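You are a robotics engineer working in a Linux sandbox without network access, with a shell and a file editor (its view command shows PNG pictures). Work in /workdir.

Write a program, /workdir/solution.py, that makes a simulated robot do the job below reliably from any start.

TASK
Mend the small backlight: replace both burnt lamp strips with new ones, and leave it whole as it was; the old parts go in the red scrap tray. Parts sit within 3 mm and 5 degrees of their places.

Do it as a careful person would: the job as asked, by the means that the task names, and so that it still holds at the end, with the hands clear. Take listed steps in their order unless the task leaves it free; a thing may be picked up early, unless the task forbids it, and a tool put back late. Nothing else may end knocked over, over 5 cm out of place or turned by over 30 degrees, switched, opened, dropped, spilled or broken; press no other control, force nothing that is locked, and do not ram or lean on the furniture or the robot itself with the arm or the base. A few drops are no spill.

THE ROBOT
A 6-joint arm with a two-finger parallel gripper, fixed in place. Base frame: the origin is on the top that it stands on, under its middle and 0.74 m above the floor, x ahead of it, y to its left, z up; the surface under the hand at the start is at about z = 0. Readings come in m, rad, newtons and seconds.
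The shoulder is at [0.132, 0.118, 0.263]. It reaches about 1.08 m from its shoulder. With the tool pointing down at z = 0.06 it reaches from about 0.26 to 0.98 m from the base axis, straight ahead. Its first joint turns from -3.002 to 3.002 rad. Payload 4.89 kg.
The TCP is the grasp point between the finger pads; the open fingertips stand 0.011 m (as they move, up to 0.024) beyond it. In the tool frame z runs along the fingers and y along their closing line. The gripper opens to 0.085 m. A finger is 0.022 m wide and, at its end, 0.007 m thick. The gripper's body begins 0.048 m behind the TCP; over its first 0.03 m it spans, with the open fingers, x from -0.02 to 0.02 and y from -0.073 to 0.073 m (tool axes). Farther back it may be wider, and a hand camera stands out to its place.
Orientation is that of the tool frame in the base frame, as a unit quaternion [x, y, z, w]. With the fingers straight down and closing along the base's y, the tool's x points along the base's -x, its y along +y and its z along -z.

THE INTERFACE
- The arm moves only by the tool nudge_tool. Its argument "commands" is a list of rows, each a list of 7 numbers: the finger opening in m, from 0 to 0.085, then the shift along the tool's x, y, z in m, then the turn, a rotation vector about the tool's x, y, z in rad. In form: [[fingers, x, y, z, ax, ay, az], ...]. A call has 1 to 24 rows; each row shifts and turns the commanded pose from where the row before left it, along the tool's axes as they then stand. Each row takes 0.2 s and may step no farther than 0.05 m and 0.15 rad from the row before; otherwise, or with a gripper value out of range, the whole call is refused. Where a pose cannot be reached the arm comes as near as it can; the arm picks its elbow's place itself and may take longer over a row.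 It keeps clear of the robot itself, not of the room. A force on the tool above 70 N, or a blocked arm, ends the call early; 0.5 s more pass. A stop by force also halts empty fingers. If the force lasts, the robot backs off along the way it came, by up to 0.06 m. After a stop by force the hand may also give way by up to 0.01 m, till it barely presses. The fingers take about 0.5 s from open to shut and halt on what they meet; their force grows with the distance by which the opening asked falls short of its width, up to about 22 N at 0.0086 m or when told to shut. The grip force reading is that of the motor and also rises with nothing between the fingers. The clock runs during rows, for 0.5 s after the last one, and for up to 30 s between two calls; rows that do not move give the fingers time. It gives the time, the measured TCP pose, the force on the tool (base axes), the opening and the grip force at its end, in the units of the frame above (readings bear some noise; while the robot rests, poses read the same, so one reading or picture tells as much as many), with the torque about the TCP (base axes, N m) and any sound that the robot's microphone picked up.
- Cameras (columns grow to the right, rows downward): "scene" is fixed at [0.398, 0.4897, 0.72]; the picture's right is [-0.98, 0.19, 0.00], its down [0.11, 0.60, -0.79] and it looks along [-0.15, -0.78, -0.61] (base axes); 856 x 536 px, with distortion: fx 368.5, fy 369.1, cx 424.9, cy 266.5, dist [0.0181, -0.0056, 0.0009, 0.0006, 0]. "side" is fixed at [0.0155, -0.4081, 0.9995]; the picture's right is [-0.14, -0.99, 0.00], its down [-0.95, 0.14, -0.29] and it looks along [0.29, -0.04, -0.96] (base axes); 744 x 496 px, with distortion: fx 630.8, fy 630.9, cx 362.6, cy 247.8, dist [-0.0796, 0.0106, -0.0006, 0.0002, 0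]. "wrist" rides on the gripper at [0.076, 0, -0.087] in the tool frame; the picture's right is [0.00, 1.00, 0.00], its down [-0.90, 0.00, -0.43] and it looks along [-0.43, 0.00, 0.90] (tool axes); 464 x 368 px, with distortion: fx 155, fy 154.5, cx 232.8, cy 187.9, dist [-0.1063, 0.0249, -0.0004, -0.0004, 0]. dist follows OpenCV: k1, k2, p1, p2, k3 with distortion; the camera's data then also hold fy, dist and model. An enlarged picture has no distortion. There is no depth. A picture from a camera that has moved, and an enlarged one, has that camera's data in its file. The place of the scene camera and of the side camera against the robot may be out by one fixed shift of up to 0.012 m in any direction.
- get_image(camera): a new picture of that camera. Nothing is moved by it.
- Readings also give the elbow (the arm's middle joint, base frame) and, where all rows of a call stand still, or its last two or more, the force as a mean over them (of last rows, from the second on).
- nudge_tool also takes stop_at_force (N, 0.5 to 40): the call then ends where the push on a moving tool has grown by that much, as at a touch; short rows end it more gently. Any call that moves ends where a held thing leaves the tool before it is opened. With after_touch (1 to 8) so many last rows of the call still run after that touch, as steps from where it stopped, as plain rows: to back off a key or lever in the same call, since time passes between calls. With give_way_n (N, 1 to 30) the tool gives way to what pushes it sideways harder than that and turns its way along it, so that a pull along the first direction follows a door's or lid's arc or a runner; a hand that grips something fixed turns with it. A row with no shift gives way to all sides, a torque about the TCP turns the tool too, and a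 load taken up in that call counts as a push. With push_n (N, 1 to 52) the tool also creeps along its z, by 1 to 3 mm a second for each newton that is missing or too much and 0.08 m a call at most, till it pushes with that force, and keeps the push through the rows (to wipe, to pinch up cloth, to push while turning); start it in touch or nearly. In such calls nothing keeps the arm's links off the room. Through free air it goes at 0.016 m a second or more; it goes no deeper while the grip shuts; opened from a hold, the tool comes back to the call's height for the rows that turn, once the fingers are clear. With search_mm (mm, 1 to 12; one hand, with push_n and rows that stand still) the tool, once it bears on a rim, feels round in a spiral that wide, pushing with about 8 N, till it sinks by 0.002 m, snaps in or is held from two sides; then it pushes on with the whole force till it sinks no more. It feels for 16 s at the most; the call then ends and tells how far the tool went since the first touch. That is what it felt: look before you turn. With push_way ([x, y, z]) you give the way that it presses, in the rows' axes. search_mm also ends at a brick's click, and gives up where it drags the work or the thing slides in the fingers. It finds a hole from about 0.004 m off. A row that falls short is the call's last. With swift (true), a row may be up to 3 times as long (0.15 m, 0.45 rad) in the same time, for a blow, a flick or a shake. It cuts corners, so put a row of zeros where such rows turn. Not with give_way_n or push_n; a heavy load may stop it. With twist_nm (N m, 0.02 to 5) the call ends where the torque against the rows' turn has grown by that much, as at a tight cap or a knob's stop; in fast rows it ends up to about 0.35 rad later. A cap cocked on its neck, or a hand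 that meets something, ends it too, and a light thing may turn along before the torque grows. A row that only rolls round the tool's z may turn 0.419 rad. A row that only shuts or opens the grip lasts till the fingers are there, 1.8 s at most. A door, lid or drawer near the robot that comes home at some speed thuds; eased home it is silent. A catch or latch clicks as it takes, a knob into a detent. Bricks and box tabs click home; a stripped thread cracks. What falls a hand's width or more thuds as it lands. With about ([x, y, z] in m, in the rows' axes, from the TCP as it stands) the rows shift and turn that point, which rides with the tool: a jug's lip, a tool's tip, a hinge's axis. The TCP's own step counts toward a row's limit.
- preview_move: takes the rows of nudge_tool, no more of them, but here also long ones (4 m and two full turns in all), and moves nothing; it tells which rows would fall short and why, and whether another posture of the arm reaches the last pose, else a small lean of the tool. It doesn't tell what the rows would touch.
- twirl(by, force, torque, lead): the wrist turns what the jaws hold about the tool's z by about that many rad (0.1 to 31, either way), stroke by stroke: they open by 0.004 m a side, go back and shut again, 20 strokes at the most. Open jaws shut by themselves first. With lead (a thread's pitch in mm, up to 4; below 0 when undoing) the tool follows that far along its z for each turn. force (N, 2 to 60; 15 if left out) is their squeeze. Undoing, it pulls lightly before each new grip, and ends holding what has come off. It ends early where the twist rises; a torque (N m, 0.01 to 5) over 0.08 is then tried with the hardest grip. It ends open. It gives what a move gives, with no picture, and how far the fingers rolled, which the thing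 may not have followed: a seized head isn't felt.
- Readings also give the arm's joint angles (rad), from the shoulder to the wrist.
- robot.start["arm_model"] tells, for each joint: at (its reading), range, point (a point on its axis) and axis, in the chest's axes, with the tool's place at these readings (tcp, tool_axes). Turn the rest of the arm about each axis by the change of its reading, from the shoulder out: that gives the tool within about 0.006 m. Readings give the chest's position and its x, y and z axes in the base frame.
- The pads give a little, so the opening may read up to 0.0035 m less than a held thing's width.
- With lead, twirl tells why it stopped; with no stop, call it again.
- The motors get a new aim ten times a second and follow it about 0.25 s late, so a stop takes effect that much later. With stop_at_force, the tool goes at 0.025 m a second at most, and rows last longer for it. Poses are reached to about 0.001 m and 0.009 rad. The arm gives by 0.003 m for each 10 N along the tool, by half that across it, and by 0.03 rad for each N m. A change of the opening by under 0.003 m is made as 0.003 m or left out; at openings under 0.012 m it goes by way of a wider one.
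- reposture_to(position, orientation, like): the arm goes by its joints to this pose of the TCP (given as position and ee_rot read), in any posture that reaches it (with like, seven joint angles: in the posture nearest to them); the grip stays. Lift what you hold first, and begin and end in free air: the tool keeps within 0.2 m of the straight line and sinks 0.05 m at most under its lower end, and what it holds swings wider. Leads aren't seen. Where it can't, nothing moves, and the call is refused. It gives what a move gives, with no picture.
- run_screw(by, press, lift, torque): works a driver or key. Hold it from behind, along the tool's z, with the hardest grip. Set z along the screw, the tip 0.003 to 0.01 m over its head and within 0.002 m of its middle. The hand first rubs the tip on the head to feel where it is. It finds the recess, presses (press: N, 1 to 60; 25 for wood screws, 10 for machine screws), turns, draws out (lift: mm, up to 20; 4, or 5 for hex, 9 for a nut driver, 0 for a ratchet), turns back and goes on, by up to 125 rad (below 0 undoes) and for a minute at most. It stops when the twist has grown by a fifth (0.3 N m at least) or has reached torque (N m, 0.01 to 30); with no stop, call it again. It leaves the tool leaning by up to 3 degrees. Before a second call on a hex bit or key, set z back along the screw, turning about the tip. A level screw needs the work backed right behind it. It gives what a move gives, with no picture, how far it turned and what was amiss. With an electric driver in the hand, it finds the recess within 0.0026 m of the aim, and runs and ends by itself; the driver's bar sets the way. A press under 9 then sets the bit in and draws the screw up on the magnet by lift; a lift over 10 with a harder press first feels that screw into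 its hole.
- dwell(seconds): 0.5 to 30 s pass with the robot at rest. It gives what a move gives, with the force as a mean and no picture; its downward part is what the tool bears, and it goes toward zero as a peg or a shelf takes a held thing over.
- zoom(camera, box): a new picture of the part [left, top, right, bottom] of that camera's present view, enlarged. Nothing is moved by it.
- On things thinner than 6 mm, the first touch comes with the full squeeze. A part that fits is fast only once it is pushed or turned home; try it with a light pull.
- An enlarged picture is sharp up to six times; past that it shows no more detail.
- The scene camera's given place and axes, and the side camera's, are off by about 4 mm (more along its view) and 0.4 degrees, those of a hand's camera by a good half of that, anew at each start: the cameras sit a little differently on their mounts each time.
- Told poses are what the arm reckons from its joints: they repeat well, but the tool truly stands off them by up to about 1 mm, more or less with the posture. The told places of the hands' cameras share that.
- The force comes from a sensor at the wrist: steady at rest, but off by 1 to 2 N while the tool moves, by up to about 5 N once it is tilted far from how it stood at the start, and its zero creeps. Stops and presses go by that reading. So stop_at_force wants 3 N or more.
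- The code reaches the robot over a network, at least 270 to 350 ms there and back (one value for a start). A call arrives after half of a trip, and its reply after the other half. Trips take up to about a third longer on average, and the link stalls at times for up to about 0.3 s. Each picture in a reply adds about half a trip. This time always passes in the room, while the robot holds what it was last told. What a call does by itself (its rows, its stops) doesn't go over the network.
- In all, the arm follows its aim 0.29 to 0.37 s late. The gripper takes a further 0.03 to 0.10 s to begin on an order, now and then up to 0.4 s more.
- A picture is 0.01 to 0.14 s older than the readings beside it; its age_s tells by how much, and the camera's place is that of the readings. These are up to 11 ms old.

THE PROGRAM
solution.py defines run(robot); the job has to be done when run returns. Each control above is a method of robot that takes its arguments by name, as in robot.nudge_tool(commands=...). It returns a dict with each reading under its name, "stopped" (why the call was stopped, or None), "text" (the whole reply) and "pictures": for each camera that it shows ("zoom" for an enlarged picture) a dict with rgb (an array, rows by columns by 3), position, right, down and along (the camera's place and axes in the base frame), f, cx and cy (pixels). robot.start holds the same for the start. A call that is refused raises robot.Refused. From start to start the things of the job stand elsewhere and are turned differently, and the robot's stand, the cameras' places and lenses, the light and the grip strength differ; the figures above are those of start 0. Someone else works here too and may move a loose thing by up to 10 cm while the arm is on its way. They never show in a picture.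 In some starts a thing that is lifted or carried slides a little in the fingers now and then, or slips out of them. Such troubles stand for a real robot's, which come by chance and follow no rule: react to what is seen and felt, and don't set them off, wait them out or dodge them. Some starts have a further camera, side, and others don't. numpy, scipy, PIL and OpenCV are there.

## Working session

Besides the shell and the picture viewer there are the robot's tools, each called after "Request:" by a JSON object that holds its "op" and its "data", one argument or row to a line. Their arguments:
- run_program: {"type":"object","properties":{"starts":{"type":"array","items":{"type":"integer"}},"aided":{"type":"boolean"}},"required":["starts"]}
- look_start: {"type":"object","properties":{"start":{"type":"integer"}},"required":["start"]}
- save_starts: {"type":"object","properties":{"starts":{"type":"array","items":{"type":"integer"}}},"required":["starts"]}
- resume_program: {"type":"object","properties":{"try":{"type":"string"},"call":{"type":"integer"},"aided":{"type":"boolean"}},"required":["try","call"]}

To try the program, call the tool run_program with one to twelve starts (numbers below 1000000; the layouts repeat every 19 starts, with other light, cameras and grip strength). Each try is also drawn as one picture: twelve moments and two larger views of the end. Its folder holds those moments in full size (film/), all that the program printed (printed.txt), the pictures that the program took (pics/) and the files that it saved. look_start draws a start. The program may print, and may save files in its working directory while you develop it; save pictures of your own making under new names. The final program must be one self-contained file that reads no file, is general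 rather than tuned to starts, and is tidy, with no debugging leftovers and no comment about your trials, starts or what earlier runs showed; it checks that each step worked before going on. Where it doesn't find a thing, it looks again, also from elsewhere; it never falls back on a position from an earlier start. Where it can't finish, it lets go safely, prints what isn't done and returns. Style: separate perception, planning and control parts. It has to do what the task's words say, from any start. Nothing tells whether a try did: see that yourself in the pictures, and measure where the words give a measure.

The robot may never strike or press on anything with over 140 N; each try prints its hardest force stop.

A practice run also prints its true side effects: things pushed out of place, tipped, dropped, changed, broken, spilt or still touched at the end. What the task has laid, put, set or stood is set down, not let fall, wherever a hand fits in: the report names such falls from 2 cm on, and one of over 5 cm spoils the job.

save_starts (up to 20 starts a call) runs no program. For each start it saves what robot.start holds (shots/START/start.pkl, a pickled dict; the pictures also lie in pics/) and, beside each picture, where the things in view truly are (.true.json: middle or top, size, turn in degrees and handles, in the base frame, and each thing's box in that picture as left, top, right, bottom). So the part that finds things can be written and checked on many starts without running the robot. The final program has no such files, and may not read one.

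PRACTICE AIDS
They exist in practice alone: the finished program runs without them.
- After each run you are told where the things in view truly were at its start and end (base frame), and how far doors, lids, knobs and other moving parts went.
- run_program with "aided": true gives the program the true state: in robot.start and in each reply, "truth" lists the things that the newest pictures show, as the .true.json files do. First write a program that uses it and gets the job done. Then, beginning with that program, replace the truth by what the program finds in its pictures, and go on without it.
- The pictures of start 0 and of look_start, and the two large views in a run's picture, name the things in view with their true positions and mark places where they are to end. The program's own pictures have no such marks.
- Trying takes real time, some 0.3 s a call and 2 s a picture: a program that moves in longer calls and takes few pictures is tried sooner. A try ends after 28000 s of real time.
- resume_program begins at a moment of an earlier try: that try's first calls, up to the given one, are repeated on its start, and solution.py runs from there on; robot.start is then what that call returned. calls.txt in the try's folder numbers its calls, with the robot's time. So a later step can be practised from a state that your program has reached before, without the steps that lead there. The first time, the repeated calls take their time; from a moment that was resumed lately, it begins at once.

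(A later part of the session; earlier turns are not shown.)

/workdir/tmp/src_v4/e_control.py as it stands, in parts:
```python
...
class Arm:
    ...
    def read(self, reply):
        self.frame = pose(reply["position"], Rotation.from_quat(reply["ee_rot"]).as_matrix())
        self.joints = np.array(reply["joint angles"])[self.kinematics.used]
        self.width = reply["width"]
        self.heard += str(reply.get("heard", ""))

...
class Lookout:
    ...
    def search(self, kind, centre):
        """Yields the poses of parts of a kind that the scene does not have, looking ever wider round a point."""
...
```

```bash
cd /workdir && cat src/f_job.py; cat dev/shim.py; cat dev/inject.py; cat tmp/tr.sh tmp/sl.sh tmp/lowers.py
```

```text
# ======================================================================
# The job
# ======================================================================

TRIES = 10


class Job:
    """The repair from the first look to the last."""

    def __init__(self, robot):
        self.robot, self.arm = robot, Arm(robot)
        self.camera = Camera(robot, self.arm)
        self.scene = self.planner = self.lookout = self.handler = None
        self.to_do = ["find the backlight"]

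    def adopt(self, board):
        self.scene = Scene(levelled(board))
        self.planner = Planner(self.scene, self.arm)
        self.lookout = Lookout(self.camera, self.planner)
        self.handler = Handler(self.lookout)

    def board_guesses(self):
        """Yields likely poses of the job board: from the first pictures, then with the arm elsewhere."""
        arm, pictures = self.arm, self.robot.start["pictures"]
        if arm.frame[2, 3] < HIGH_UP:
            arm.move_to(shifted(arm.frame, Z * (HIGH_UP - arm.frame[2, 3])))
        for bearing in (-60, -20, 20, None):
            matches = [match_looks(BOARD_LOOKS, View(picture), np.array([0.25, 0]), 0.7, np.arange(0, 360, 4) * DEG, 8 * MM)
                       for picture in pictures.values()]
            yield from (frame for score, frame in sorted(matches, key=lambda match: -match[0]) if score > 0.55)
            if bearing is not None:
                outward = heading(bearing * DEG)
                goal = frame_from(arm.kinematics.pivot + 0.38 * outward + 0.45 * Z, -outward, -Z)
                arm.move(sweep(arm.frame, goal, arm.kinematics.pivot, 0))
                pictures = {name: self.robot.get_image(camera=name)["pictures"][name] for name in pictures}

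    def survey(self):
        """Find the backlight and tell its burnt strips from the good ones; returns the strips and pegs."""
        for guess in self.board_guesses():
            try:
                self.adopt(guess)
                score, board, view = self.lookout.overview(BOARD_LOOKS, guess, 0.05, 6)
                if score < 0.6:
                    continue
                self.adopt(board)
                scorches = [scorch(board @ seat, view) for seat in STRIP_SEATS]
                kinds = [BURNT_STRIP if rank >= 2 else NEW_STRIP for rank in np.argsort(np.argsort(scorches))]
                strips = [self.scene.add(kind, seat, self.scene.pan) for kind, seat in zip(kinds, STRIP_SEATS)]
                pegs = [self.scene.add(PEG, seat, self.scene.pan) for seat in PEG_SEATS]
                if np.diff(sorted(scorches))[1] > 0.2 and self.lookout.calibrate() > 0.65:
                    self.scene.settle()
                    return strips, pegs
            except Trouble:
                continue
        raise Trouble("the backlight with its two burnt strips cannot be found")

    def find_spares(self):
        spares, centre = [], (self.scene.board @ SPARES_PLACE)[:3, 3]
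        for frame in self.lookout.search(NEW_STRIP, centre):
            spares.append(self.scene.add(NEW_STRIP, frame))
            if len(spares) == 2:
                return spares
        raise Trouble("two new strips cannot be found")

    def find_lost_things(self):
        for fixture in (self.scene.pan, self.scene.tray, self.scene.block):
            if fixture.lost:
                self.lookout.find_fixture(fixture)
        for part in self.scene.parts:
            if part.lost:
                self.lookout.find_part(part)

    def next_move(self, parts, target):
        """One of the parts, where to take it next, and how; a part that lies badly goes by way of a stop."""
        stops = [target] + self.scene.stops(parts[0].kind)
        for gap_needed, stop, part in itertools.product((PAD_GAP, -PAD_GAP), stops, parts):
            plan = first_of(self.planner.transfer(part, stop, gap_needed, margin) for margin in (15 * MM, 2 * MM))
            if plan and part.kind is PEG and stop is stops[-1]:
                stop = self.planner.turning_place(PEG, stop, stops[:-1])
            if plan:
                return part, stop, plan
        parts[0].lost = True
        raise Trouble(f"there is no way to take a {parts[0].kind.name}")

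    def bring(self, parts, target):
        """Get one of the parts to a target, whatever moves or slips meanwhile; returns that part."""
        trouble = Trouble("a part could not be turned the right way up")
        for _ in range(TRIES):
            self.find_lost_things()
            if target.fixture is self.scene.tray and self.scene.in_tray(parts[0]):
                return parts[0]
            try:
                part, stop, plan = self.next_move(parts, target)
                self.handler.take(part, *plan)
                self.handler.leave(stop)
                if stop is target:
                    return part
                parts = [part]
            except Trouble as latest:
                trouble = latest
                self.handler.get_clear()
        raise trouble

    def keep_scrapped(self, strip):
        """Look at a scrapped strip once more, and put it back if it is no longer in the tray."""
        for _ in range(3):
            if self.lookout.revisit(strip) and self.scene.in_tray(strip):
                return
            self.bring([strip], self.scene.scrap())
        raise Trouble("a burnt strip is not seen in the tray")

    def mend(self):
        strips, pegs = self.survey()
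        scene, slots = self.scene, [slot for slot, strip in enumerate(strips) if strip.kind is BURNT_STRIP]
        self.to_do = [f"{step} of strip {slot + 1}" for slot in slots for step in
                      ("take out the peg", "scrap the burnt one", "plug in the new one", "put back the peg")]
        self.to_do.append("make sure that the burnt strips have stayed in the tray")
        spares = self.find_spares()
        for slot in slots:
            for parts, target in (([pegs[slot]], scene.parking()), ([strips[slot]], scene.scrap()),
                                  (spares, scene.socket(slot)), ([pegs[slot]], scene.peg_hole(slot))):
                parts.remove(self.bring(parts, target))
                self.to_do.pop(0)
        for slot in slots:
            self.keep_scrapped(strips[slot])
        self.to_do.pop(0)

    def withdraw(self):
        if self.handler:
            self.handler.get_clear()
        self.arm.opening = FULLY_OPEN
        self.arm.move_to(shifted(self.arm.frame, Z * max(0.2 - self.arm.frame[2, 3], 0)))


def run(robot):
    job = Job(robot)
    for stage in (job.mend, job.withdraw):
        try:
            stage()
        except (Trouble, robot.Refused) as trouble:
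            print(f"Stopped: {trouble}.")
    print("Not done: " + "; ".join(job.to_do) + "." if job.to_do else "The backlight is mended.")


# ---------------- development shim ----------------
import pickle, time as _time, traceback as _tb
np.set_printoptions(precision=1, suppress=True, linewidth=220)
_out = open('log.txt', 'w', buffering=1); _S = dict(clock=0, n=0, views=0, fits=[], job=None, truth=[], prev=0, t0=_time.time())
def _log(*a): print(f"{_S['clock']:6.1f} #{_S['n']:<3d}", *a, file=_out)
def _fr(F):
    j = _S['job']; B = inverse(j.scene.board) @ F if j and j.scene else F
    return f"[{B[0,3]*1e3:.1f} {B[1,3]*1e3:.1f} {B[2,3]*1e3:.1f} | yaw {yaw_of(B)/DEG:.1f} pitch {-np.arcsin(B[2,0])/DEG:.1f} roll {np.arctan2(B[2,1],B[2,2])/DEG:.1f}]"
class _Robot:
    def __init__(s, r): s.r = r; s.start = r.start; s.Refused = r.Refused
    def __getattr__(s, name):
        def call(**kw):
            _S['n'] += 1
            try: r = getattr(s.r, name)(**kw)
            except s.r.Refused as e: _log('REFUSED', name, str(e)[:200]); raise
            _S['clock'] = r.get('clock', _S['clock'])
            if r.get('truth'): _S['truth'] = r['truth']
            if name == 'preview_move':
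                if 'every row is in reach' not in r['text']: _log('  preview:', r['text'][:160].replace('\n', ' '))
            elif name == 'nudge_tool':
                T = pose(r['position'], Rotation.from_quat(r['ee_rot']).as_matrix())
                ex = [k[:40] for k in r if 'reach' in k]
                _log(f"  mv{len(kw['commands'])} g{kw['commands'][0][0]*1e3:.0f} f{kw.get('stop_at_force','-')}", _fr(T @ spin(X, np.pi)), 'F', np.array(r.get('mean force', r['contact_force'])), f"w{r['width']*1e3:.1f}/{r.get('gripper_force',0):.0f}", r.get('heard', ''), (r['stopped'] or '')[:70], *ex)
            return r
        return call
_vi = View.__init__
def _view_init(s, p):
    _vi(s, p); s.pic = dict(p); s.pic['rgb'] = cv2.imencode('.png', p['rgb'])[1]; s.pic = {k: v for k, v in s.pic.items()}
View.__init__ = _view_init
def _solids(sh): return None if sh is None else [(s.corners, s.colour, s.spacing) for s in sh.solids]
def _record(tag, shape, guesses, views, prior, score, frame, reaches=None):
    k = len(_S['fits']); _S['fits'].append(tag)
    name = next((x.name for x in (NEW_STRIP, BURNT_STRIP, PEG) if x.shape is shape), f'fixture{len(shape.solids)}')
    pickle.dump(dict(name=name, shape=_solids(shape), guesses=guesses, prior=prior, score=score, frame=frame, reaches=reaches,
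                     views=[(v.pic, v.frame, _solids(v.blinds)) for v in views], truth=_S['truth']), open(f'fit{k:03d}.pkl', 'wb'))
    d = departure(guesses[0], frame); t = ''
    c = carry(frame, (0, 0, 7 * MM if name == 'peg' else 2 * MM))
    near = [np.array(x['centre']) - c for x in _S['truth'] if 'centre' in x and x['name'].split()[-1] == name.split()[-1]]
    if near: t = f"truth-est {min(near, key=np.linalg.norm)*1e3}"
    _log(f' fit{k:03d} {tag} {name} n{len(guesses)} like {score:.2f}', _fr(frame), 'moved', d[:3] * 1e3, d[3:] / DEG, t)
_bf = best_fit
def best_fit(shape, guesses, views, prior, *a, **k):
    score, frame = _bf(shape, guesses, views, prior, *a, **k); _record('', shape, guesses, views, prior, score, frame, a); return score, frame
_cal = calibrate
def calibrate(shape, guess, views):
    frame, slip = _cal(shape, guess, views); _log('slip', slip[:3] * 1e3, slip[3:] * 1e3, 'pan', frame[:3, 3] * 1e3, yaw_of(frame) / DEG)
    _record('cal', shape, [guess], views, None, likeness(shape, frame, views), frame); return frame, slip
def _trace(owner, name, show=lambda a, r: ''):
    f = getattr(owner, name) if owner else globals()[name]
    def g(*a, **k):
        t = _time.process_time()
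        try: r = f(*a, **k)
        except Trouble as e: _log(f'{name} TROUBLE', e); raise
        _log(name, show(a, r), f'cpu{_time.process_time()-t:.1f}'); return r
    setattr(owner, name, g) if owner else globals().__setitem__(name, g)
_trace(None, 'match_looks', lambda a, r: (round(float(r[0]), 2), None if r[1] is None else (r[1][:2, 3] * 1e3, round(yaw_of(r[1]) / DEG))))
_trace(None, 'sightings', lambda a, r: [_fr(x).split(' pitch')[0] for x in r[:6]])
_trace(Planner, 'transfer', lambda a, r: (a[1].kind.name, a[2].fixture.kind.name, len(a[2].places), r and (round(r[0].cost, 2), r[0].width, _fr(r[1] @ spin(X, np.pi)))))
_trace(Planner, 'placement', lambda a, r: r and _fr(a[3].fixture.frame @ r[0]))
_trace(Arm, 'feel_for_hole'); _trace(Handler, 'take'); _trace(Handler, 'leave'); _trace(Handler, 'lower', lambda a, r: (r, _fr(a[2] @ spin(X, np.pi)))); _trace(Handler, 'get_clear'); _trace(Handler, 'press_home')
_trace(Lookout, 'find_part'); _trace(Lookout, 'find_fixture'); _trace(Lookout, 'look_from')
_trace(Job, 'bring', lambda a, r: f'DONE {r.kind.name} -> {a[2].fixture.kind.name} real {_time.time()-_S["t0"]:.0f}')
_sc = scorch
def scorch(seat, view):
    r = _sc(seat, view); _log(f'scorch {r:.2f}'); return r
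_ji = Job.__init__
def _job_init(s, robot): _ji(s, robot); _S['job'] = s
Job.__init__ = _job_init
_run = run
def run(robot):
    try: _run(_Robot(robot))
    except Exception: _log(_tb.format_exc()); print('CRASH', _tb.format_exc()[-600:])
    _log('END real', round(_time.time() - _S['t0']))


# ---------------- development fault injection ----------------
import zlib as _z
_I = dict(takes=0, done=0, fired=set(), rng=None)
_lu = Handler.line_up
def _line_up(s, target):
    if _I['rng'] is None: _I['rng'] = np.random.default_rng(_z.crc32(_S['job'].robot.start['pictures']['scene']['rgb'].tobytes()))
    step = 9 - len(_S['job'].to_do); rng = _I['rng']
    if step in DROP_STEPS and step not in _I['fired']:
        _I['fired'].add(step)
        plan = s.planner.placement(s.part, s.grip, target, 0, 0)
        if plan:
            way = plan[1]; n = max(1, int(len(way) * rng.uniform(0.25, 0.85))); s.arm.move(way[:n])
            _log('INJECT drop', s.part.kind.name, _fr(s.part.frame)); s.arm.set_fingers(s.grip.opening); s.arm.set_fingers(0)
            raise Trouble('injected slip')
    if step in SHIFT_STEPS and step not in _I['fired']:
        _I['fired'].add(step); f = target.fixture
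        f.put(shifted(f.frame, 0.07 * heading(rng.uniform(0, 6.28))) @ spin(Z, rng.uniform(-.3, .3))); _log('INJECT shift', f.kind.name, _fr(f.frame))
    return _lu(s, target)
Handler.line_up = _line_up
_ct = Arm.creep_to
def _creep(s, goal, force):
    step = 9 - len(_S['job'].to_do)
    if step in WEAK_STEPS and force in (PLUG_FORCE, GUIDE_FORCE):
        _log('INJECT weak push'); return _ct(s, goal, 3) if force == GUIDE_FORCE else None
    return _ct(s, goal, force)
Arm.creep_to = _creep
DROP_STEPS, SHIFT_STEPS, WEAK_STEPS = (0, 1, 2, 3), (4, 5), (7,)
# terse story of a run
grep "INJECT\|TROUBLE\|bring DONE\|transfer.*0\.0[0-9]\|find_\|press_home\|feel_for\|lower (.*False\|REFUSED\|Traceback" runs/$1/log.txt | awk -v a=${2:-0} -v b=${3:-99999} '{n=substr($2,2)+0} n>=a&&n<=b' | sed 's/np.float64//; s/0000000000[0-9]*//; s/  */ /g; s/yaw //; s/pitch //; s/roll //; s/ cpu.*//; s/^ *[0-9.]* //; s/TROUBLE/!!/; s/the arm did not arrive (stopped in //; s/on the tool changed.*//' | cut -c1-130
# slice of a log: run from-call to-call
awk -v a=$2 -v b=$3 '{n=substr($2,2)+0; if(n>=a&&n<=b) print}' runs/$1/log.txt | sed 's/  */ /g; s/pitch //; s/roll //; s/yaw //; s/truth-est/t/; s/np.float64//; s/ cpu[0-9.]*//' | cut -c1-${W:-170}
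import re,glob,sys,os
for run in sorted(sum((glob.glob(f'/workdir/runs/{a}_*') for a in sys.argv[1:]),[])):
    L=open(run+'/log.txt').read().split('\n'); out=[]; kind=''; t=''
    for i,l in enumerate(L):
        m=re.search(r'fit\d+  (peg|new strip|burnt strip) .*truth-est (\[.*\])',l)
        if m: kind,t=m.group(1),m.group(2)
        m=re.search(r'#(\d+) +lower \((\S+), .\[(\S+) (\S+) (\S+) \| yaw (\S+) pitch (\S+)',l)
        if m and 'False' in m.group(2):
            p=re.search(r'\[(\S+) (\S+) (\S+) \|',L[i-1]); 
            print(os.path.basename(run),m.group(1),kind,'at',m.group(3),m.group(4),'lean',m.group(7),'high %.1f'%(float(p.group(3))-float(m.group(5))),'xy %.1f %.1f'%(float(p.group(1))-float(m.group(3)),float(p.group(2))-float(m.group(4))),'t',re.sub(' +',' ',t))
```

```bash
cd /workdir && sh tmp/sl.sh 020_start199 108 160; echo; python3 tmp/lowers.py 020; grep -c feel_for runs/020_*/log.txt
```

```text
 173.9 #108 fit024 fixture7 n1 like 0.89 [-299.3 -113.0 0.2 | -0.1 0.0 0.0] moved [0. 0. 0.2] [0. 0. 0.] 
 173.9 #108 fit025 peg n1 like 0.86 [-269.3 -113.2 20.3 | -120.1 0.1 0.0] moved [0.1 0. 0.1] [0. 0.1 0. ] t [ 0.4 -0.4 -0.3]
 177.1 #109 mv3 g21 f6 [-268.4 -111.2 57.1 | -120.3 -14.9 0.1] F [-0.4 0.4 -0.3] w20.7/0 
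 179.1 #110 mv5 g21 f6 [-268.3 -111.1 46.9 | -120.3 -14.9 0.1] F [-0.4 0.6 -0.2] w20.7/0 
 180.6 #111 mv1 g0 f- [-268.4 -111.1 46.9 | -120.3 -14.9 0.1] F [-0.5 0.3 -0.1] w12.7/38 
 183.6 #112 mv6 g0 f38 [-268.5 -111.3 91.8 | -120.3 -14.9 0.1] F [-0.3 0.1 -0.2] w12.7/38 
 183.6 #112 take
 183.6 #113 placement [-150.1 -57.3 23.0 | -120.0 0.0 0.0]
 186.6 #114 mv8 g0 f- [-149.1 -54.5 91.0 | -119.9 -15.2 0.0] F [-0.1 0.1 -0.3] w12.7/38 
 186.6 #116 fit026 peg n1 like 0.82 [-150.5 -56.4 64.1 | -119.9 -0.2 0.0] moved [-0.1 -0.3 -0.3] [ 0. 0.1 -0. ] t [-0. -0.3 -0.1]
 186.6 #116 fit027 fixture90 n1 like 0.98 [0.1 -1.2 -0.2 | -0.1 -0.0 -0.0] moved [ 0.3 0. -0.2] [-0. -0. -0.2] 
 190.0 #117 mv3 g0 f6 [-149.2 -54.4 62.5 | -119.9 -15.2 0.0] F [-0.4 0.3 -0.2] w12.7/38 
 191.4 #118 mv2 g0 f6 [-147.6 -55.3 59.7 | -120.2 -14.8 -0.3] F [-0.5 0. -0.4] w12.7/38 
 193.0 #119 mv12 g0 f10 [-148.5 -55.3 58.0 | -120.2 -14.9 -0.4] F [-0.3 2.2 0.1] w12.7/38 stopped in row 4: the force on the tool changed by as much as was aske
 201.8 #120 mv2 g0 f- [-148.5 -53.3 52.9 | -121.1 -15.4 0.7] F [-0.3 2.2 6.5] w12.7/38 stopped in row 2: it sank and bears again, or is held from two sides; 
 201.8 #120 feel_for_hole
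 204.6 #121 mv10 g0 f22 [-148.1 -53.9 49.4 | -120.5 -15.3 0.3] F [-6.4 5.2 21. ] w12.7/37 snap stopped in row 10: the force on the tool changed by as much as was ask
 205.8 #122 mv1 g0 f- [-148.1 -53.9 49.4 | -120.5 -15.3 0.3] F [-0.7 0.5 0.2] w12.7/38 
 205.8 #122 lower (np.True_, '[-148.7 -55.0 49.8 | -120.1 -15.1 0.0]')
 207.3 #123 mv1 g21 f- [-148.1 -53.9 49.4 | -120.5 -15.3 0.3] F [-0.4 0.3 -0. ] w21.7/0 
 209.3 #124 mv5 g21 f- [-148.7 -54.0 82.5 | -120.5 -15.3 0.3] F [-0.2 0.2 -0.6] w21.7/0 
 209.3 #126 fit028 fixture94 n1 like 0.85 [0.0 -1.2 -0.3 | -0.1 -0.0 0.0] moved [-0.1 -0. -0.3] [ 0. -0. 0.] 
 209.3 #126 fit029 peg n1 like 0.47 [-149.6 -56.0 23.2 | -120.1 -0.0 0.0] moved [-1. -0.1 0.5] [ 0. -0. -0.] t [ 0.6 -0.5 -0.2]
 209.3 #126 leave TROUBLE a peg is not where it was expected
 212.4 #127 mv3 g21 f- [-148.7 -54.0 102.3 | -120.5 -15.3 0.3] F [ 0.1 0.1 -0.5] w21.7/0 
 212.4 #127 get_clear
 215.5 #129 mv6 g85 f- [-110.8 10.0 126.4 | -119.9 0.1 -0.1] F [ 0.7 -0.3 -0.2] w84.7/0 
 215.5 #129 look_from
 218.8 #132 mv7 g85 f- [-29.8 -38.6 126.3 | -119.8 -0.0 0.4] F [ 0.2 -0.2 -0.1] w84.7/0 
 218.8 #132 look_from
 222.7 #135 mv10 g85 f- [-193.4 57.1 127.3 | -119.8 0.1 -0.1] F [ 0.4 0.4 -0.3] w84.7/0 
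 222.7 #135 look_from
 222.7 #136 fit030 peg n40 like 0.79 [-149.9 -56.0 22.8 | -120.4 -3.3 0.1] moved [-0.8 -0.3 0.1] [ 0. -3.3 -0.3] t [ 0.3 -0.6 0.2]
 222.7 #136 find_part
 222.7 #138 transfer ('peg', 'backlight', 24, ((0.28), 0.013000000000000001, '[-149.2 -54.7 49.6 | -90.4 -2.8 -1.6]'))
 228.6 #140 mv8 g21 f- [-148.4 -54.8 69.9 | -90.1 -2.8 -1.7] F [-0.3 -0.1 -0.2] w21.7/0 
 228.6 #142 fit031 peg n1 like 0.89 [-150.0 -56.2 22.8 | -120.4 -4.1 0.2] moved [ 0.1 -0. -0. ] [ 0.2 -0.8 0. ] t [ 0.3 -0.6 0.2]
 231.2 #143 mv2 g21 f6 [-149.3 -54.5 59.6 | -90.2 -3.8 -1.6] F [-0.1 0.2 0. ] w21.7/0 
 233.2 #144 mv5 g21 f6 [-148.6 -54.7 49.5 | -90.7 -3.9 -2.2] F [0.2 0.4 0.1] w21.7/0 
 234.7 #145 mv1 g0 f- [-148.5 -54.7 49.6 | -90.7 -3.9 -2.2] F [ 0.2 -0.1 0.4] w12.7/38 
 237.6 #146 mv6 g0 f38 [-149.0 -54.5 91.4 | -90.7 -3.9 -2.2] F [-0.4 0.4 -0.7] w12.7/38 pop 
 237.6 #146 take
 237.6 #147 placement [-150.1 -56.9 22.7 | -120.1 0.0 0.0]
 239.8 #148 mv4 g0 f- [-149.8 -57.4 92.1 | -90.0 0.0 0.2] F [ 0.4 -0.1 -0.3] w12.7/37 
 239.8 #150 fit032 peg n1 like 0.92 [-150.5 -57.2 65.0 | -120.0 0.1 0.2] moved [ 0.4 -0.6 -0.2] [0. 0. 0.] t [-0.2 -0.4 1. ]
 239.8 #150 fit033 fixture90 n1 like 0.98 [-0.0 -1.0 -0.1 | -0.1 0.0 -0.0] moved [-0. 0.3 -0.1] [-0. 0. 0.1] 
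 243.6 #151 mv3 g0 f6 [-149.8 -56.4 62.9 | -90.3 -0.0 -0.2] F [ 0.4 -0.3 -0.2] w12.7/38 
 245.0 #152 mv2 g0 f6 [-149.2 -57.5 59.9 | -89.7 -0.0 0.3] F [ 0.6 -0.1 0.3] w12.7/38 
 247.2 #153 mv12 g0 f10 [-149.4 -56.8 55.2 | -89.7 0.1 0.0] F [ 0.9 0.5 -0.4] w12.7/38 stopped in row 7: the force on the tool changed by as much as was aske
 258.0 #154 mv2 g0 f- [-150.9 -57.8 49.5 | -89.7 0.3 2.9] F [0.4 0.4 7.3] w12.7/38 snap stopped in row 2: it sank and bears again, or is held from two sides; 
 258.0 #154 feel_for_hole
 259.2 #155 mv1 g0 f- [-150.9 -57.8 49.6 | -89.7 0.2 2.9] F [ 0.5 -0.1 0.2] w12.7/38 
 259.2 #155 lower (np.True_, '[-149.3 -57.0 50.0 | -90.1 0.0 -0.0]')
 260.6 #156 mv1 g21 f- [-150.9 -57.8 49.5 | -89.7 0.2 2.9] F [ 0.3 -0.3 0.1] w21.7/0 
 262.7 #157 mv5 g21 f- [-152.4 -57.9 81.4 | -89.7 0.2 2.9] F [ 0.3 0.2 -0.3] w21.7/0 
 262.7 #159 fit034 fixture94 n1 like 0.84 [0.1 -0.8 -0.2 | 0.0 -0.0 0.0] moved [ 0.1 0.2 -0.2] [ 0. -0. 0.1] 
 262.7 #159 fit035 peg n1 like 0.60 [-150.4 -56.9 22.1 | -120.0 0.0 0.0] moved [ 0.3 -0.4 -0.7] [ 0. 0. -0.] t [-0.6 -0.2 0.9]
 262.7 #159 leave
 262.7 #159 bring DONE peg -> backlight real 388

020_start207 214 peg at 51.0 -54.4 lean -14.9 high 4.3 xy 0.5 0.0 t [ 1. -0.5 -0. ]
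runs/020_start193/log.txt:1
runs/020_start196/log.txt:0
runs/020_start199/log.txt:3
runs/020_start201/log.txt:1
runs/020_start202/log.txt:0
runs/020_start204/log.txt:1
runs/020_start207/log.txt:3
runs/020_start210/log.txt:2
runs/020_start213/log.txt:0
runs/020_start229/log.txt:0
```

```bash
cd /workdir && sh tmp/sl.sh 020_start210 270 292; echo; sh tmp/sl.sh 020_start207 203 228
```

```text
 235.8 #270 mv3 g21 f6 [-260.2 -106.4 59.2 | -149.8 -15.0 0.2] F [0.3 0.3 1.1] w21.2/0 
 237.7 #271 mv5 g21 f6 [-258.2 -106.0 49.1 | -149.8 -15.0 0.2] F [ 0.3 -0.6 0.6] w21.2/0 
 239.1 #272 mv1 g0 f- [-258.3 -106.0 49.2 | -150.4 -15.0 0.2] F [ 0.1 -0.7 1.2] w12.8/22 
 242.1 #273 mv6 g0 f38 [-258.6 -105.6 93.3 | -150.4 -15.0 0.2] F [ 0.5 -0.3 0. ] w12.8/23 
 242.1 #273 take
 242.1 #274 placement [-149.8 -56.0 23.3 | -179.9 0.0 0.0]
 245.0 #275 mv8 g0 f- [-136.9 -55.2 94.3 | -179.5 -15.0 -0.4] F [-0.3 0.7 1. ] w12.8/23 
 245.0 #277 fit026 peg n1 like 0.76 [-150.2 -54.1 65.0 | -179.6 0.1 -0.4] moved [ 0.3 -1. -0.6] [0. 0.1 0. ] t [-1. -0.5 -0. ]
 245.0 #277 fit027 fixture90 n1 like 0.95 [0.3 0.4 -0.3 | 0.1 -0.0 0.0] moved [ 0.3 0.2 -0.3] [ 0. -0. 0.] 
 248.6 #278 mv3 g0 f6 [-136.1 -57.4 64.9 | -179.8 -15.1 0.5] F [0.4 0.1 2.6] w12.8/22 
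 250.0 #279 mv2 g0 f6 [-136.5 -56.9 61.9 | -180.0 -15.0 -0.4] F [-0.1 -0.7 1.6] w12.8/23 
 252.4 #280 mv12 g0 f10 [-136.1 -56.5 56.2 | 179.9 -15.4 -0.4] F [-0.1 -0.4 2.5] w12.8/23 stopped in row 8: the force on the tool changed by as much as was aske
 270.0 #281 mv2 g0 f- [-131.8 -56.6 49.6 | 179.4 -16.2 -0.7] F [-0.3 0.5 8.8] w12.8/23 
 270.0 #281 feel_for_hole
 272.1 #282 mv6 g0 f22 [-131.1 -56.3 47.0 | -179.7 -15.2 0.0] F [ 4. 0.8 18.9] w12.8/23 
 273.3 #283 mv1 g0 f- [-131.2 -56.4 47.1 | -179.7 -14.9 0.0] F [ 4.3 -1.4 9.8] w12.8/22 
 273.3 #283 lower (np.True_, '[-136.2 -56.8 51.9 | -179.9 -15.0 -0.0]')
 275.5 #284 mv1 g21 f- [-131.2 -56.3 47.5 | -179.7 -14.9 -0.1] F [0.1 0.2 1.6] w20.8/0 
 277.5 #285 mv5 g21 f- [-133.2 -57.7 79.3 | -179.7 -14.9 -0.1] F [-0.3 -0.6 0.8] w20.8/0 
 277.5 #287 fit028 fixture94 n1 like 0.82 [0.3 0.9 -0.4 | 0.3 -0.0 0.0] moved [-0. 0.4 -0.4] [ 0. -0. 0.2] 
 277.5 #287 fit029 peg n1 like 0.28 [-145.8 -56.1 23.3 | -179.7 0.0 -0.0] moved [-3.6 0.1 0.8] [-0. -0. 0.] t [-0.1 -2. 3.7]
 277.5 #287 leave TROUBLE a peg is not where it was expected
 280.2 #288 mv3 g21 f- [-133.4 -57.7 99.2 | -179.7 -14.9 -0.1] F [-0.6 0.4 0.9] w20.8/0 
 280.2 #288 get_clear
 283.6 #290 mv8 g85 f- [-83.5 -18.5 125.9 | -150.0 0.0 0.3] F [ 0.1 -0.6 0.7] w85.2/0 
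 283.6 #290 look_from

 318.3 #203 mv5 g21 f6 [-268.8 -110.2 47.0 | -120.1 -15.1 0.0] F [-0.3 -1. 0.8] w20.8/0 
 319.6 #204 mv1 g0 f- [-268.8 -110.2 47.1 | -120.1 -15.1 0.0] F [-0.3 -0.9 1.1] w12.8/45 
 322.6 #205 mv6 g0 f38 [-269.1 -110.3 91.3 | -120.1 -15.1 0.0] F [-0.1 -0.8 0.1] w12.8/45 
 322.6 #205 take
 322.6 #206 placement [50.0 -56.2 23.3 | -119.9 -0.0 0.0]
 326.8 #207 mv14 g0 f- [51.5 -54.8 93.7 | -120.2 -14.6 0.1] F [-0. -1.3 0.4] w12.8/45 
 326.8 #209 fit048 peg n1 like 0.83 [50.5 -56.2 67.0 | -120.2 0.3 0.1] moved [-0.3 -0.2 0.2] [ 0. -0.1 0. ] t [ 1. -0.5 -0. ]
 326.8 #209 fit049 fixture90 n1 like 0.88 [-0.1 0.1 -0.4 | 0.0 0.0 -0.0] moved [-0. 0.3 -0.4] [-0. 0. -0.1] 
 330.6 #210 mv3 g0 f6 [51.4 -55.0 61.8 | -119.7 -14.7 0.1] F [ 0.1 -1.1 1.1] w12.8/45 
 331.9 #211 mv2 g0 f6 [50.6 -54.5 59.7 | -120.2 -15.3 -0.1] F [-0.3 -1.2 0.8] w12.8/45 
 334.4 #212 mv12 g0 f10 [51.0 -54.1 54.1 | -120.2 -15.3 -0.1] F [-0.8 -1.1 1.8] w12.8/45 stopped in row 8: the force on the tool changed by as much as was aske
 341.4 #213 mv2 g0 f- [51.5 -54.4 53.6 | -120.1 -14.4 -0.6] F [ 0.1 -0.2 8.5] w12.8/45 stopped in row 2: it sank and bears again, or is held from two sides; 
 341.4 #213 feel_for_hole
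 342.5 #214 mv1 g0 f- [51.5 -54.4 53.6 | -120.1 -14.6 -0.6] F [-1. -0.1 2.3] w12.8/45 
 342.5 #214 lower (np.False_, '[51.0 -54.4 49.3 | -120.0 -14.9 -0.0]')
 345.2 #215 mv5 g0 f38 [51.4 -54.3 91.5 | -120.1 -14.4 -0.6] F [-0.1 -0.6 0.1] w12.8/45 
 345.2 #216 placement [49.9 -55.9 22.6 | -120.0 -0.0 -0.0]
 347.4 #217 mv4 g0 f- [51.3 -54.2 91.3 | -120.2 -14.8 -0.3] F [-0.3 -0.7 0.2] w12.8/44 
 347.4 #219 fit050 peg n1 like 0.81 [50.4 -55.8 64.7 | -120.2 -0.4 -0.3] moved [0. 0.4 0. ] [-0. -0.5 -0. ] t [ 0.6 -0.5 -0.7]
 347.4 #219 fit051 fixture90 n1 like 0.88 [-0.1 -0.3 0.0 | 0.1 -0.0 -0.0] moved [-0. -0.4 0. ] [-0. -0. 0.1] 
 351.2 #220 mv3 g0 f6 [50.9 -55.2 62.7 | -119.7 -14.7 0.1] F [-0.3 -1.1 1.1] w12.8/45 
 352.5 #221 mv2 g0 f6 [50.0 -53.9 59.6 | -119.7 -14.7 0.1] F [-0.1 -1.5 0.8] w12.8/45 
 355.1 #222 mv12 g0 f10 [51.0 -54.0 54.1 | -119.7 -14.4 0.3] F [ 0. -1.2 2. ] w12.8/45 stopped in row 9: the force on the tool changed by as much as was aske
 364.6 #223 mv2 g0 f- [50.4 -53.4 49.3 | -120.7 -14.3 2.1] F [-0.5 -2. 8.4] w12.8/45 snap stopped in row 2: it sank and bears again, or is held from two sides; 
 364.6 #223 feel_for_hole
 365.7 #224 mv1 g0 f- [50.4 -53.4 49.3 | -120.7 -14.5 2.1] F [-0.4 -1.6 1.2] w12.8/44 
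 365.7 #224 lower (np.True_, '[50.6 -54.7 49.7 | -119.9 -14.5 0.0]')
 367.0 #225 mv1 g21 f- [50.4 -53.3 49.5 | -120.7 -14.5 2.1] F [-0.3 -1.6 1.3] w21.6/0 
 369.0 #226 mv5 g21 f- [49.4 -52.3 82.5 | -120.7 -14.5 2.1] F [-0.6 -1.3 0.2] w21.6/0 
 369.0 #228 fit052 fixture94 n1 like 0.84 [-0.1 0.4 -0.6 | 0.2 0.0 0.0] moved [ 0. 0.7 -0.6] [0. 0. 0.] 
 369.0 #228 fit053 peg n1 like 0.73 [49.9 -54.6 22.5 | -119.8 -0.0 0.0] moved [-0.7 -0.5 0.1] [ 0. -0. -0.] t [ 0.4 -1.1 0.5]
 369.0 #228 leave
 369.0 #228 bring DONE peg -> backlight real 499
```

```bash
cd /workdir && cat > tmp/ins.py <<'EOF'
import re,glob,sys,os
import numpy as np
what=os.environ.get('K','peg'); fix=os.environ.get('FX','pan')
for run in sorted(sum((glob.glob(f'/workdir/runs/{a}_*') for a in sys.argv[1:]),[])):
    L=open(run+'/log.txt').read().split('\n'); kind=''; t=''
    for i,l in enumerate(L):
        m=re.search(r'fit\d+  (peg|new strip|burnt strip) n',l)
        if m:
            kind=m.group(1); mm=re.search(r'truth-est (\[.*\])',l); t=mm.group(1) if mm else ''
        m=re.search(r'#(\d+) +lower \((\S+), .\[(\S+) (\S+) (\S+) \| yaw (\S+) pitch (\S+)',l)
        if m and kind==what:
            x,y,z=[float(m.group(k)) for k in (3,4,5)]
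            if (fix=='pan')!=(abs(x)<200): continue
            j=i-1; seq=[]
            while ' f6 ' not in L[j]:
                p=re.search(r'mv\d+ g\d+ f(\S+) \[(\S+) (\S+) (\S+) \|.*F \[(.*?)\] w\S+/(\d+)',L[j])
                if p: seq.append('f%s(%.1f,%.1f,%.1f)%s'%(p.group(1),float(p.group(2))-x,float(p.group(3))-y,float(p.group(4))-z,'S' if 'snap' in L[j] else '')); g=p.group(6)
                j-=1
            print(os.path.basename(run).replace('start',''),'#'+m.group(1),'y%.0f l%.0f g%s'%(float(m.group(6)),float(m.group(7)),g),' '.join(seq[::-1][:-1]))
EOF
python3 tmp/ins.py 017 020
```

```text
017_100 #120 y-105 l-15 g25 f10(0.2,-0.2,2.5) f22(0.0,0.6,-2.1)S
017_100 #212 y-105 l-15 g25 f10(-0.1,-0.3,2.8) f22(0.2,0.2,-1.5)S
017_102 #120 y-105 l-15 g20 f10(0.6,0.3,4.0) f22(0.1,0.3,-2.0)S
017_102 #209 y-105 l-15 g20 f10(0.8,0.1,3.0) f22(0.3,0.6,-1.3)S
017_103 #121 y-90 l-0 g22 f10(-0.4,0.3,3.4) f22(-0.5,0.3,-1.2)S
017_103 #210 y-90 l-1 g21 f10(-0.2,1.0,2.6) f22(0.1,0.7,-1.9)S
017_108 #120 y-120 l-15 g34 f10(0.1,0.1,3.9) f22(0.4,0.0,-1.1)S
017_108 #219 y-120 l-15 g34 f10(-0.2,0.1,4.6)
017_108 #229 y-120 l-15 g34 f10(0.2,0.1,3.1) f22(0.4,0.1,-1.3)S
017_110 #120 y-120 l-15 g44 f10(0.0,0.3,3.6) f22(-0.2,0.4,-1.1)S
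017_110 #209 y-120 l-15 g44 f10(-0.1,0.9,4.4)
017_110 #219 y-120 l-15 g44 f10(0.4,0.7,0.2) f22(0.7,0.7,-1.9)S
017_114 #120 y-120 l-15 g25 f10(0.4,0.4,3.8) f22(0.2,0.0,-1.3)S
017_114 #210 y-120 l-15 g25 f10(-0.1,0.6,4.2)
017_114 #220 y-120 l-15 g25 f10(-0.1,0.5,3.2) f22(-0.1,0.6,-1.4)S
017_129 #121 y-120 l-15 g44 f10(-0.1,0.2,3.4) f22(0.2,0.3,-0.7)S
017_129 #209 y-120 l-14 g45 f10(0.7,0.2,7.9)
017_129 #219 y-120 l-14 g45 f10(0.2,0.3,2.8) f22(0.1,0.1,-1.3)S
017_151 #128 y-120 l-15 g42 f10(0.4,0.5,4.6)
017_151 #138 y-120 l-14 g42 f10(0.5,0.4,3.8) f22(0.5,0.1,-0.6)S
017_151 #227 y-120 l-15 g42 f10(0.0,0.3,3.2) f22(0.1,0.4,-1.4)S
017_163 #120 y-120 l-15 g43 f10(0.2,0.3,3.3) f22(0.3,0.3,-1.5)S
017_163 #272 y-120 l-15 g43 f10(-0.2,0.2,3.5) f22(0.0,0.4,-1.4)S
017_175 #129 y-90 l0 g29 f10(0.0,0.3,2.8) f22(0.0,0.4,-1.4)S
017_175 #218 y-90 l-0 g29 f10(0.4,0.6,7.6)
017_175 #228 y-90 l-1 g29 f10(0.3,0.9,1.5) f22(0.2,0.9,-1.9)S
017_96 #230 y-105 l-15 g31 f10(0.2,0.0,7.1)
017_96 #240 y-105 l-15 g30 f10(0.5,0.1,3.2) f22(0.4,0.6,-1.6)S
020_193 #122 y-120 l-30 g39 f10(0.0,-0.4,4.2) f-(0.0,1.3,3.4) f22(0.5,0.8,-0.3)S
020_193 #211 y-120 l-30 g38 f10(0.5,0.0,3.6) f22(0.3,0.3,-1.0)S
020_196 #122 y-120 l-15 g28 f10(-0.3,-0.4,3.9) f22(0.2,-0.2,-0.6)S
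020_196 #241 y-120 l-15 g28 f10(0.2,0.3,3.5) f22(0.3,0.6,-0.9)S
020_199 #122 y-120 l-15 g38 f10(0.2,-0.3,8.2) f-(0.2,1.7,3.1) f22(0.6,1.1,-0.4)S
020_199 #155 y-90 l0 g38 f10(-0.1,0.2,5.2) f-(-1.6,-0.8,-0.5)S
020_199 #263 y-120 l-15 g37 f10(0.1,0.4,7.7) f-(-0.5,1.0,2.9) f22(0.0,0.7,-1.4)S
020_201 #121 y-120 l-15 g39 f10(0.1,0.7,3.4) f22(0.2,0.6,-0.9)S
020_201 #326 y-120 l-15 g39 f10(0.7,0.2,8.3) f-(-0.7,0.5,3.1) f22(-0.2,0.5,-1.0)S
020_202 #121 y-90 l-15 g40 f10(0.2,0.0,3.2) f22(0.1,0.1,-0.6)S
020_202 #213 y-90 l-15 g41 f10(0.3,0.0,3.7) f22(0.3,0.1,-0.6)S
020_204 #122 y-90 l-0 g28 f10(0.0,0.1,4.8) f-(-1.0,0.0,3.2) f22(-0.2,-0.1,-1.5)S
020_204 #212 y-90 l-0 g29 f10(-0.3,0.2,3.7) f22(-0.5,0.3,-1.5)S
020_207 #123 y-120 l-15 g45 f10(0.0,0.3,4.6) f-(-1.3,1.0,0.4)S
020_207 #214 y-120 l-15 g45 f10(0.0,0.3,4.8) f-(0.5,0.0,4.3)
020_207 #224 y-120 l-14 g45 f10(0.4,0.7,4.4) f-(-0.2,1.3,-0.4)S
020_210 #283 y-180 l-15 g23 f10(0.1,0.3,4.3) f-(4.4,0.2,-2.3) f22(5.1,0.5,-4.9)
020_210 #317 y-90 l0 g22 f10(0.1,-0.1,9.2) f-(-1.4,0.0,3.5) f22(-0.3,-0.3,-1.3)S
020_210 #571 y-90 l-15 g22 f10(0.2,-0.2,3.9) f22(0.1,-0.1,-1.3)S
020_213 #123 y-90 l0 g29 f10(0.1,0.6,3.6) f22(0.0,0.2,-1.1)S
020_213 #213 y-90 l0 g30 f10(0.1,0.3,3.9) f22(-0.1,0.1,-0.9)S
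020_229 #310 y-105 l-30 g29 f10(0.3,-0.2,3.4) f22(0.4,0.0,-0.9)S
020_229 #544 y-90 l-15 g29 f10(0.3,0.4,2.9) f22(0.4,0.5,-1.6)S
```

```bash
cd /workdir && K="new strip" python3 tmp/ins.py 017 020 | awk '{print $3,$4,$6,$7,$8}' | paste - - | cut -c1-200; echo; FX=block python3 tmp/ins.py 017 020 | awk '{print $3,$4,$6,$7,$8}' | paste - - - | cut -c1-200
```

```text
y-90 l-0 f10(0.0,0.5,1.7) f22(-0.3,0.7,0.1)S 	y90 l-15 f10(-0.4,-0.1,1.5) f22(0.3,-0.2,0.4)S 
y-90 l-0 f10(-0.2,0.3,1.8) f22(-0.3,0.5,0.3)S 	y-90 l-16 f10(0.0,0.3,1.4) f22(0.2,0.1,0.2)S 
y-90 l-1 f10(-0.7,0.3,1.7) f22(0.1,0.5,0.1)S 	y-90 l-1 f10(-0.3,0.3,1.3) f22(-0.2,0.1,0.0)S 
y-90 l-0 f10(0.1,-0.1,1.3) f22(-0.1,0.1,0.2)S 	y90 l-16 f10(0.3,-0.6,1.4) f22(0.5,-0.5,1.3) 
y-90 l-1 f10(0.1,0.0,1.8) f22(-0.6,0.3,0.5)S 	y-90 l-1 f10(-0.1,-0.2,2.5) f22(0.0,0.0,1.1)S 
y-90 l-0 f10(0.0,0.4,1.4) f22(-0.1,0.5,-0.1)S 	y-90 l-0 f10(0.1,-0.2,1.5) f22(-0.1,0.3,0.2)S 
y-90 l-0 f10(0.0,0.1,1.7) f22(-0.1,0.4,0.4)S 	y-90 l-0 f10(0.0,0.3,1.1) f22(-0.3,0.5,0.0)S 
y-90 l-0 f10(0.1,0.6,4.4)  	y-90 l-0 f10(-0.1,0.3,1.5) f22(-0.5,0.4,0.3)S 
y-90 l-1 f10(-0.1,0.8,1.8) f22(0.0,0.3,0.6)S 	y-90 l-16 f10(-0.1,0.1,1.8) f22(0.1,0.0,0.5)S 
y180 l29   	y180 l37   
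y-90 l-0 f10(0.6,0.4,1.3) f22(1.2,0.3,-0.1)S 	y-90 l-0 f10(-0.2,0.6,1.5) f22(-0.3,0.3,0.2)S 
y-90 l-0 f10(-0.4,0.7,1.2) f22(-0.1,0.2,-0.1)S 	y-90 l-15 f10(-0.2,0.3,1.6) f22(-0.4,0.5,0.3)S 
y-180 l30   	y-90 l-15 f10(0.4,0.2,1.6) f22(-0.3,0.1,0.3)S 
y-90 l-15 f10(0.2,0.2,1.6) f22(0.0,0.2,0.4)S 	y-90 l15 f10(0.1,0.1,1.6) f22(-0.3,0.4,0.4)S 
y-180 l-60   	y-90 l0 f10(0.2,0.4,1.0) f22(0.4,0.5,-0.1)S 
y-90 l-0 f10(0.0,0.0,1.4) f22(-0.4,0.2,0.1)S 	y-90 l-1 f10(-0.5,-0.2,1.5) f22(-0.1,0.0,-0.2)S 
y-90 l-16 f10(0.0,0.4,2.7) f22(-0.2,0.1,1.6)S 	y180 l30   
y-180 l33   	y-180 l15   
y-90 l2 f10(0.3,0.3,1.5) f22(0.2,0.5,0.1)S 	y-90 l-0 f10(-0.1,0.0,1.4) f22(-0.5,0.1,0.2)S 
y-90 l15 f10(0.1,0.2,1.1) f22(0.0,0.5,0.0)S 	y-90 l-0 f10(-0.3,-0.1,1.5) f22(-0.3,0.2,0.1)S 
y-90 l-0 f10(-0.4,0.6,1.3) f22(-0.6,0.1,-0.1)S 	y-90 l-0 f10(0.1,0.7,1.6) f22(-0.3,0.8,0.4)S 
y-90 l-1 f10(0.6,-0.1,1.1) f22(0.2,0.4,0.0)S 	y-90 l-15 f10(-0.1,0.5,1.4) f22(-0.7,0.0,0.3)S 
y-180 l30   	y180 l33   
y-180 l15   	y-90 l1 f10(0.2,0.1,1.1) f22(-0.1,0.5,0.0)S 
y-90 l-0 f10(-0.6,0.3,1.3) f22(-0.3,0.3,-0.1)S 	y-90 l-15 f10(-0.7,0.2,1.4) f22(-0.3,0.1,0.3)S 
y-90 l-15 f10(0.1,-0.1,1.5) f22(-0.4,0.1,0.2)S 	y-180 l30   
y-180 l33   	y180 l16   
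y-90 l-0 f10(0.1,-0.6,1.3) f22(0.1,0.1,0.2)S 	

y-120 l-15 f10(-0.2,-0.5,-0.9)  	y-120 l-15 f10(0.6,-0.3,-0.7)  	y-120 l-16 f10(0.6,-0.2,-0.7)  
y-120 l-15 f10(0.4,0.9,-0.6)  	y-90 l0 f10(0.1,0.1,-0.4)  	y-90 l-0 f10(0.0,0.1,-0.7)  
y-120 l-16 f10(0.0,-0.4,-0.4)  	y-120 l-15 f10(0.4,-0.1,-1.2)  	y-120 l-15 f10(0.3,-0.1,-1.2)  
y-120 l-16 f10(0.4,0.3,-0.8)  	y-120 l-15 f10(0.1,0.2,-0.7)  	y-120 l-15 f10(-0.2,0.4,-0.2)  
y-120 l-15 f10(0.3,0.4,-0.7)  	y-120 l-15 f10(0.2,0.6,-0.4)  	y-120 l-15 f10(0.3,0.0,-0.7)  
y-120 l-15 f10(0.0,0.1,-0.7)  	y-120 l-15 f10(0.3,-0.1,-1.1)  	y-120 l-15 f10(0.1,0.1,-0.9)  
y-90 l0 f10(-0.1,0.3,6.3)  	y-90 l0 f10(0.2,-0.2,-0.1)  	y-90 l-0 f10(0.2,-0.2,-0.2)  
y-135 l-46 f10(0.7,0.4,-0.1)  	y-150 l-15 f10(0.2,-0.1,-0.7)  	y-120 l-30 f10(0.4,0.6,0.5)  
y-120 l-30 f10(0.5,0.2,0.0)  	y-120 l-15 f10(0.3,-0.6,-0.1)  	y-120 l-15 f10(0.3,0.3,0.5)  
y-120 l-15 f10(0.3,-0.2,-0.6)  	y-120 l-15 f10(0.2,0.7,-0.4)  	y-120 l-15 f10(0.3,0.1,0.1)  
y-120 l-15 f10(-0.4,0.5,0.5)  	y-120 l-15 f10(0.6,0.0,-0.7)  	y-105 l-30 f10(0.3,-0.3,-0.1)  
y-90 l-0 f10(-0.9,-0.3,0.1)  	y-90 l-0 f10(0.3,0.3,0.3)  	y-120 l-15 f10(0.8,-0.4,-0.5)  
y-120 l-15 f10(0.3,0.2,0.0)  	y-150 l-45 f10(-0.4,0.6,-0.2)  	y-150 l-30 f10(0.6,0.2,-0.9)  
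y-90 l0 f10(0.0,-0.5,0.2)  	y-90 l0 f10(-0.4,-0.6,0.4)  	y-149 l-45 f10(0.3,0.5,0.2)  
y-150 l-15 f10(0.7,0.0,-0.4)  		
```

```bash
cd /workdir && sh tmp/tr.sh 020_start201 | cut -c1-120; W=150 sh tmp/sl.sh 020_start201 168 186 | grep -v " mv"; echo; W=150 sh tmp/sl.sh 020_start199 203 222 | grep -v " mv"
```

```text
#38 transfer ('peg', 'peg block', 48, (0.15, 0.013, '[-150.0 -53.5 49.8 | -90.0 -15.0 0.0]'))
#58 bring DONE peg -> peg block real 168
#60 transfer ('burnt strip', 'scrap tray', 144, ((0.24), 0.018, '[-149.6 0.0 47.0 | -90.1 -0.0 -0.0]'))
#79 bring DONE burnt strip -> scrap tray real 207
#81 transfer ('new strip', 'backlight', 1, ((1.32), 0.018, '[-269.9 27.8 50.6 | -89.9 -14.8 0.3]'))
#102 bring DONE new strip -> backlight real 249
#104 transfer ('peg', 'backlight', 24, (0.15, 0.013, '[-268.0 -110.5 47.2 | -120.1 -15.0 -0.0]'))
#125 bring DONE peg -> backlight real 293
#127 transfer ('peg', 'peg block', 48, (0.15, 0.013, '[50.5 -54.2 49.3 | -90.1 -15.0 0.0]'))
#147 bring DONE peg -> peg block real 330
#149 transfer ('burnt strip', 'scrap tray', 144, ((0.24), 0.018, '[50.4 0.3 47.0 | -90.1 -0.0 0.0]'))
#168 bring DONE burnt strip -> scrap tray real 362
#170 transfer ('new strip', 'backlight', 96, ((1.46), 0.0032, '[-291.1 42.7 53.0 | -166.4 6.0 4.3]'))
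#174 take !! a new strip is not where it was expected
#198 find_part
#200 transfer ('new strip', 'backlight', 96, ((1.46), 0.0032, '[-298.1 37.2 48.6 | -175.4 -45.3 0.1]'))
#226 find_part
#229 transfer ('new strip', 'backlight', 96, ((0.48), 0.022, '[13.9 -1.1 41.2 | 179.5 -0.8 -0.2]'))
#255 find_part
#257 transfer ('new strip', 'backlight', 96, ((0.41), 0.022, '[16.8 0.9 44.0 | -179.9 -36.1 -0.1]'))
#283 find_part
#285 transfer ('new strip', 'backlight', 1, ((0.24), 0.018, '[1.0 0.9 46.3 | -90.3 -0.2 0.2]'))
#306 bring DONE new strip -> backlight real 607
#308 transfer ('peg', 'backlight', 24, (0.15, 0.013, '[-268.4 -110.6 47.1 | -120.2 -15.0 0.0]'))
#324 feel_for_hole
#330 bring DONE peg -> backlight real 668
 248.9 #168 fit040 burnt strip n1 like 0.83 [288.1 -10.4 20.0 | -89.9 -3.5 -0.6] moved [-2.3 1.2 0.1] [-0.6 -3.5 0.3] t [-0.4 1.2 -0. ]
 248.9 #168 leave
 248.9 #168 bring DONE burnt strip -> scrap tray real 362
 248.9 #168 transfer ('new strip', 'backlight', 1, None)
 248.9 #168 transfer ('new strip', 'backlight', 1, None)
 248.9 #170 transfer ('new strip', 'backlight', 96, ((1.46), 0.0032, '[-291.1 42.7 53.0 | -166.4 6.0 4.3]'))
 256.7 #174 fit041 new strip n1 like 0.10 [-298.8 38.8 24.7 | -76.7 -4.3 139.7] moved [ 0. -0.2 -0.1] [-1.3 0.1 -0. ] t [-1.7 10.2 -5.2]
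 256.7 #174 take TROUBLE a new strip is not where it was expected
 259.2 #175 get_clear
 262.3 #177 look_from
 265.2 #180 look_from
 268.7 #183 look_from
 268.7 #184 fit042 new strip n145 like 0.21 [-299.9 38.2 31.6 | -76.7 -0.7 -89.4] moved [ 0.8 5. -4.7] [129.6 -4.1 1.8] t [ -2.1 12.4 -13.6]
 277.9 #186 look_from

 325.3 #204 transfer ('new strip', 'backlight', 1, ((0.32), 0.018000000000000002, '[-386.5 72.2 39.0 | 128.5 20.9 -18.0]'))
 334.8 #209 fit047 new strip n1 like 0.92 [-378.5 71.8 14.6 | 133.4 6.0 -8.0] moved [2.4 1.8 0.7] [ 8.9 -0.6 0.2] t [-0.9 -1.3 -1.6]
 334.8 #209 take TROUBLE a new strip has been moved
 337.9 #210 get_clear
 342.3 #212 look_from
 346.2 #215 look_from
 352.4 #218 look_from
 352.4 #219 fit048 new strip n145 like 0.99 [-376.9 71.4 13.5 | 133.2 6.4 -7.5] moved [-1.3 -0.7 -1.3] [ 0.5 0.4 -0.2] t [-0.5 0.3 -0.5]
 352.4 #219 find_part
 352.4 #221 transfer ('new strip', 'backlight', 1, ((0.24), 0.018000000000000002, '[-381.0 71.2 37.0 | 133.2 6.4 -7.5]'))
```

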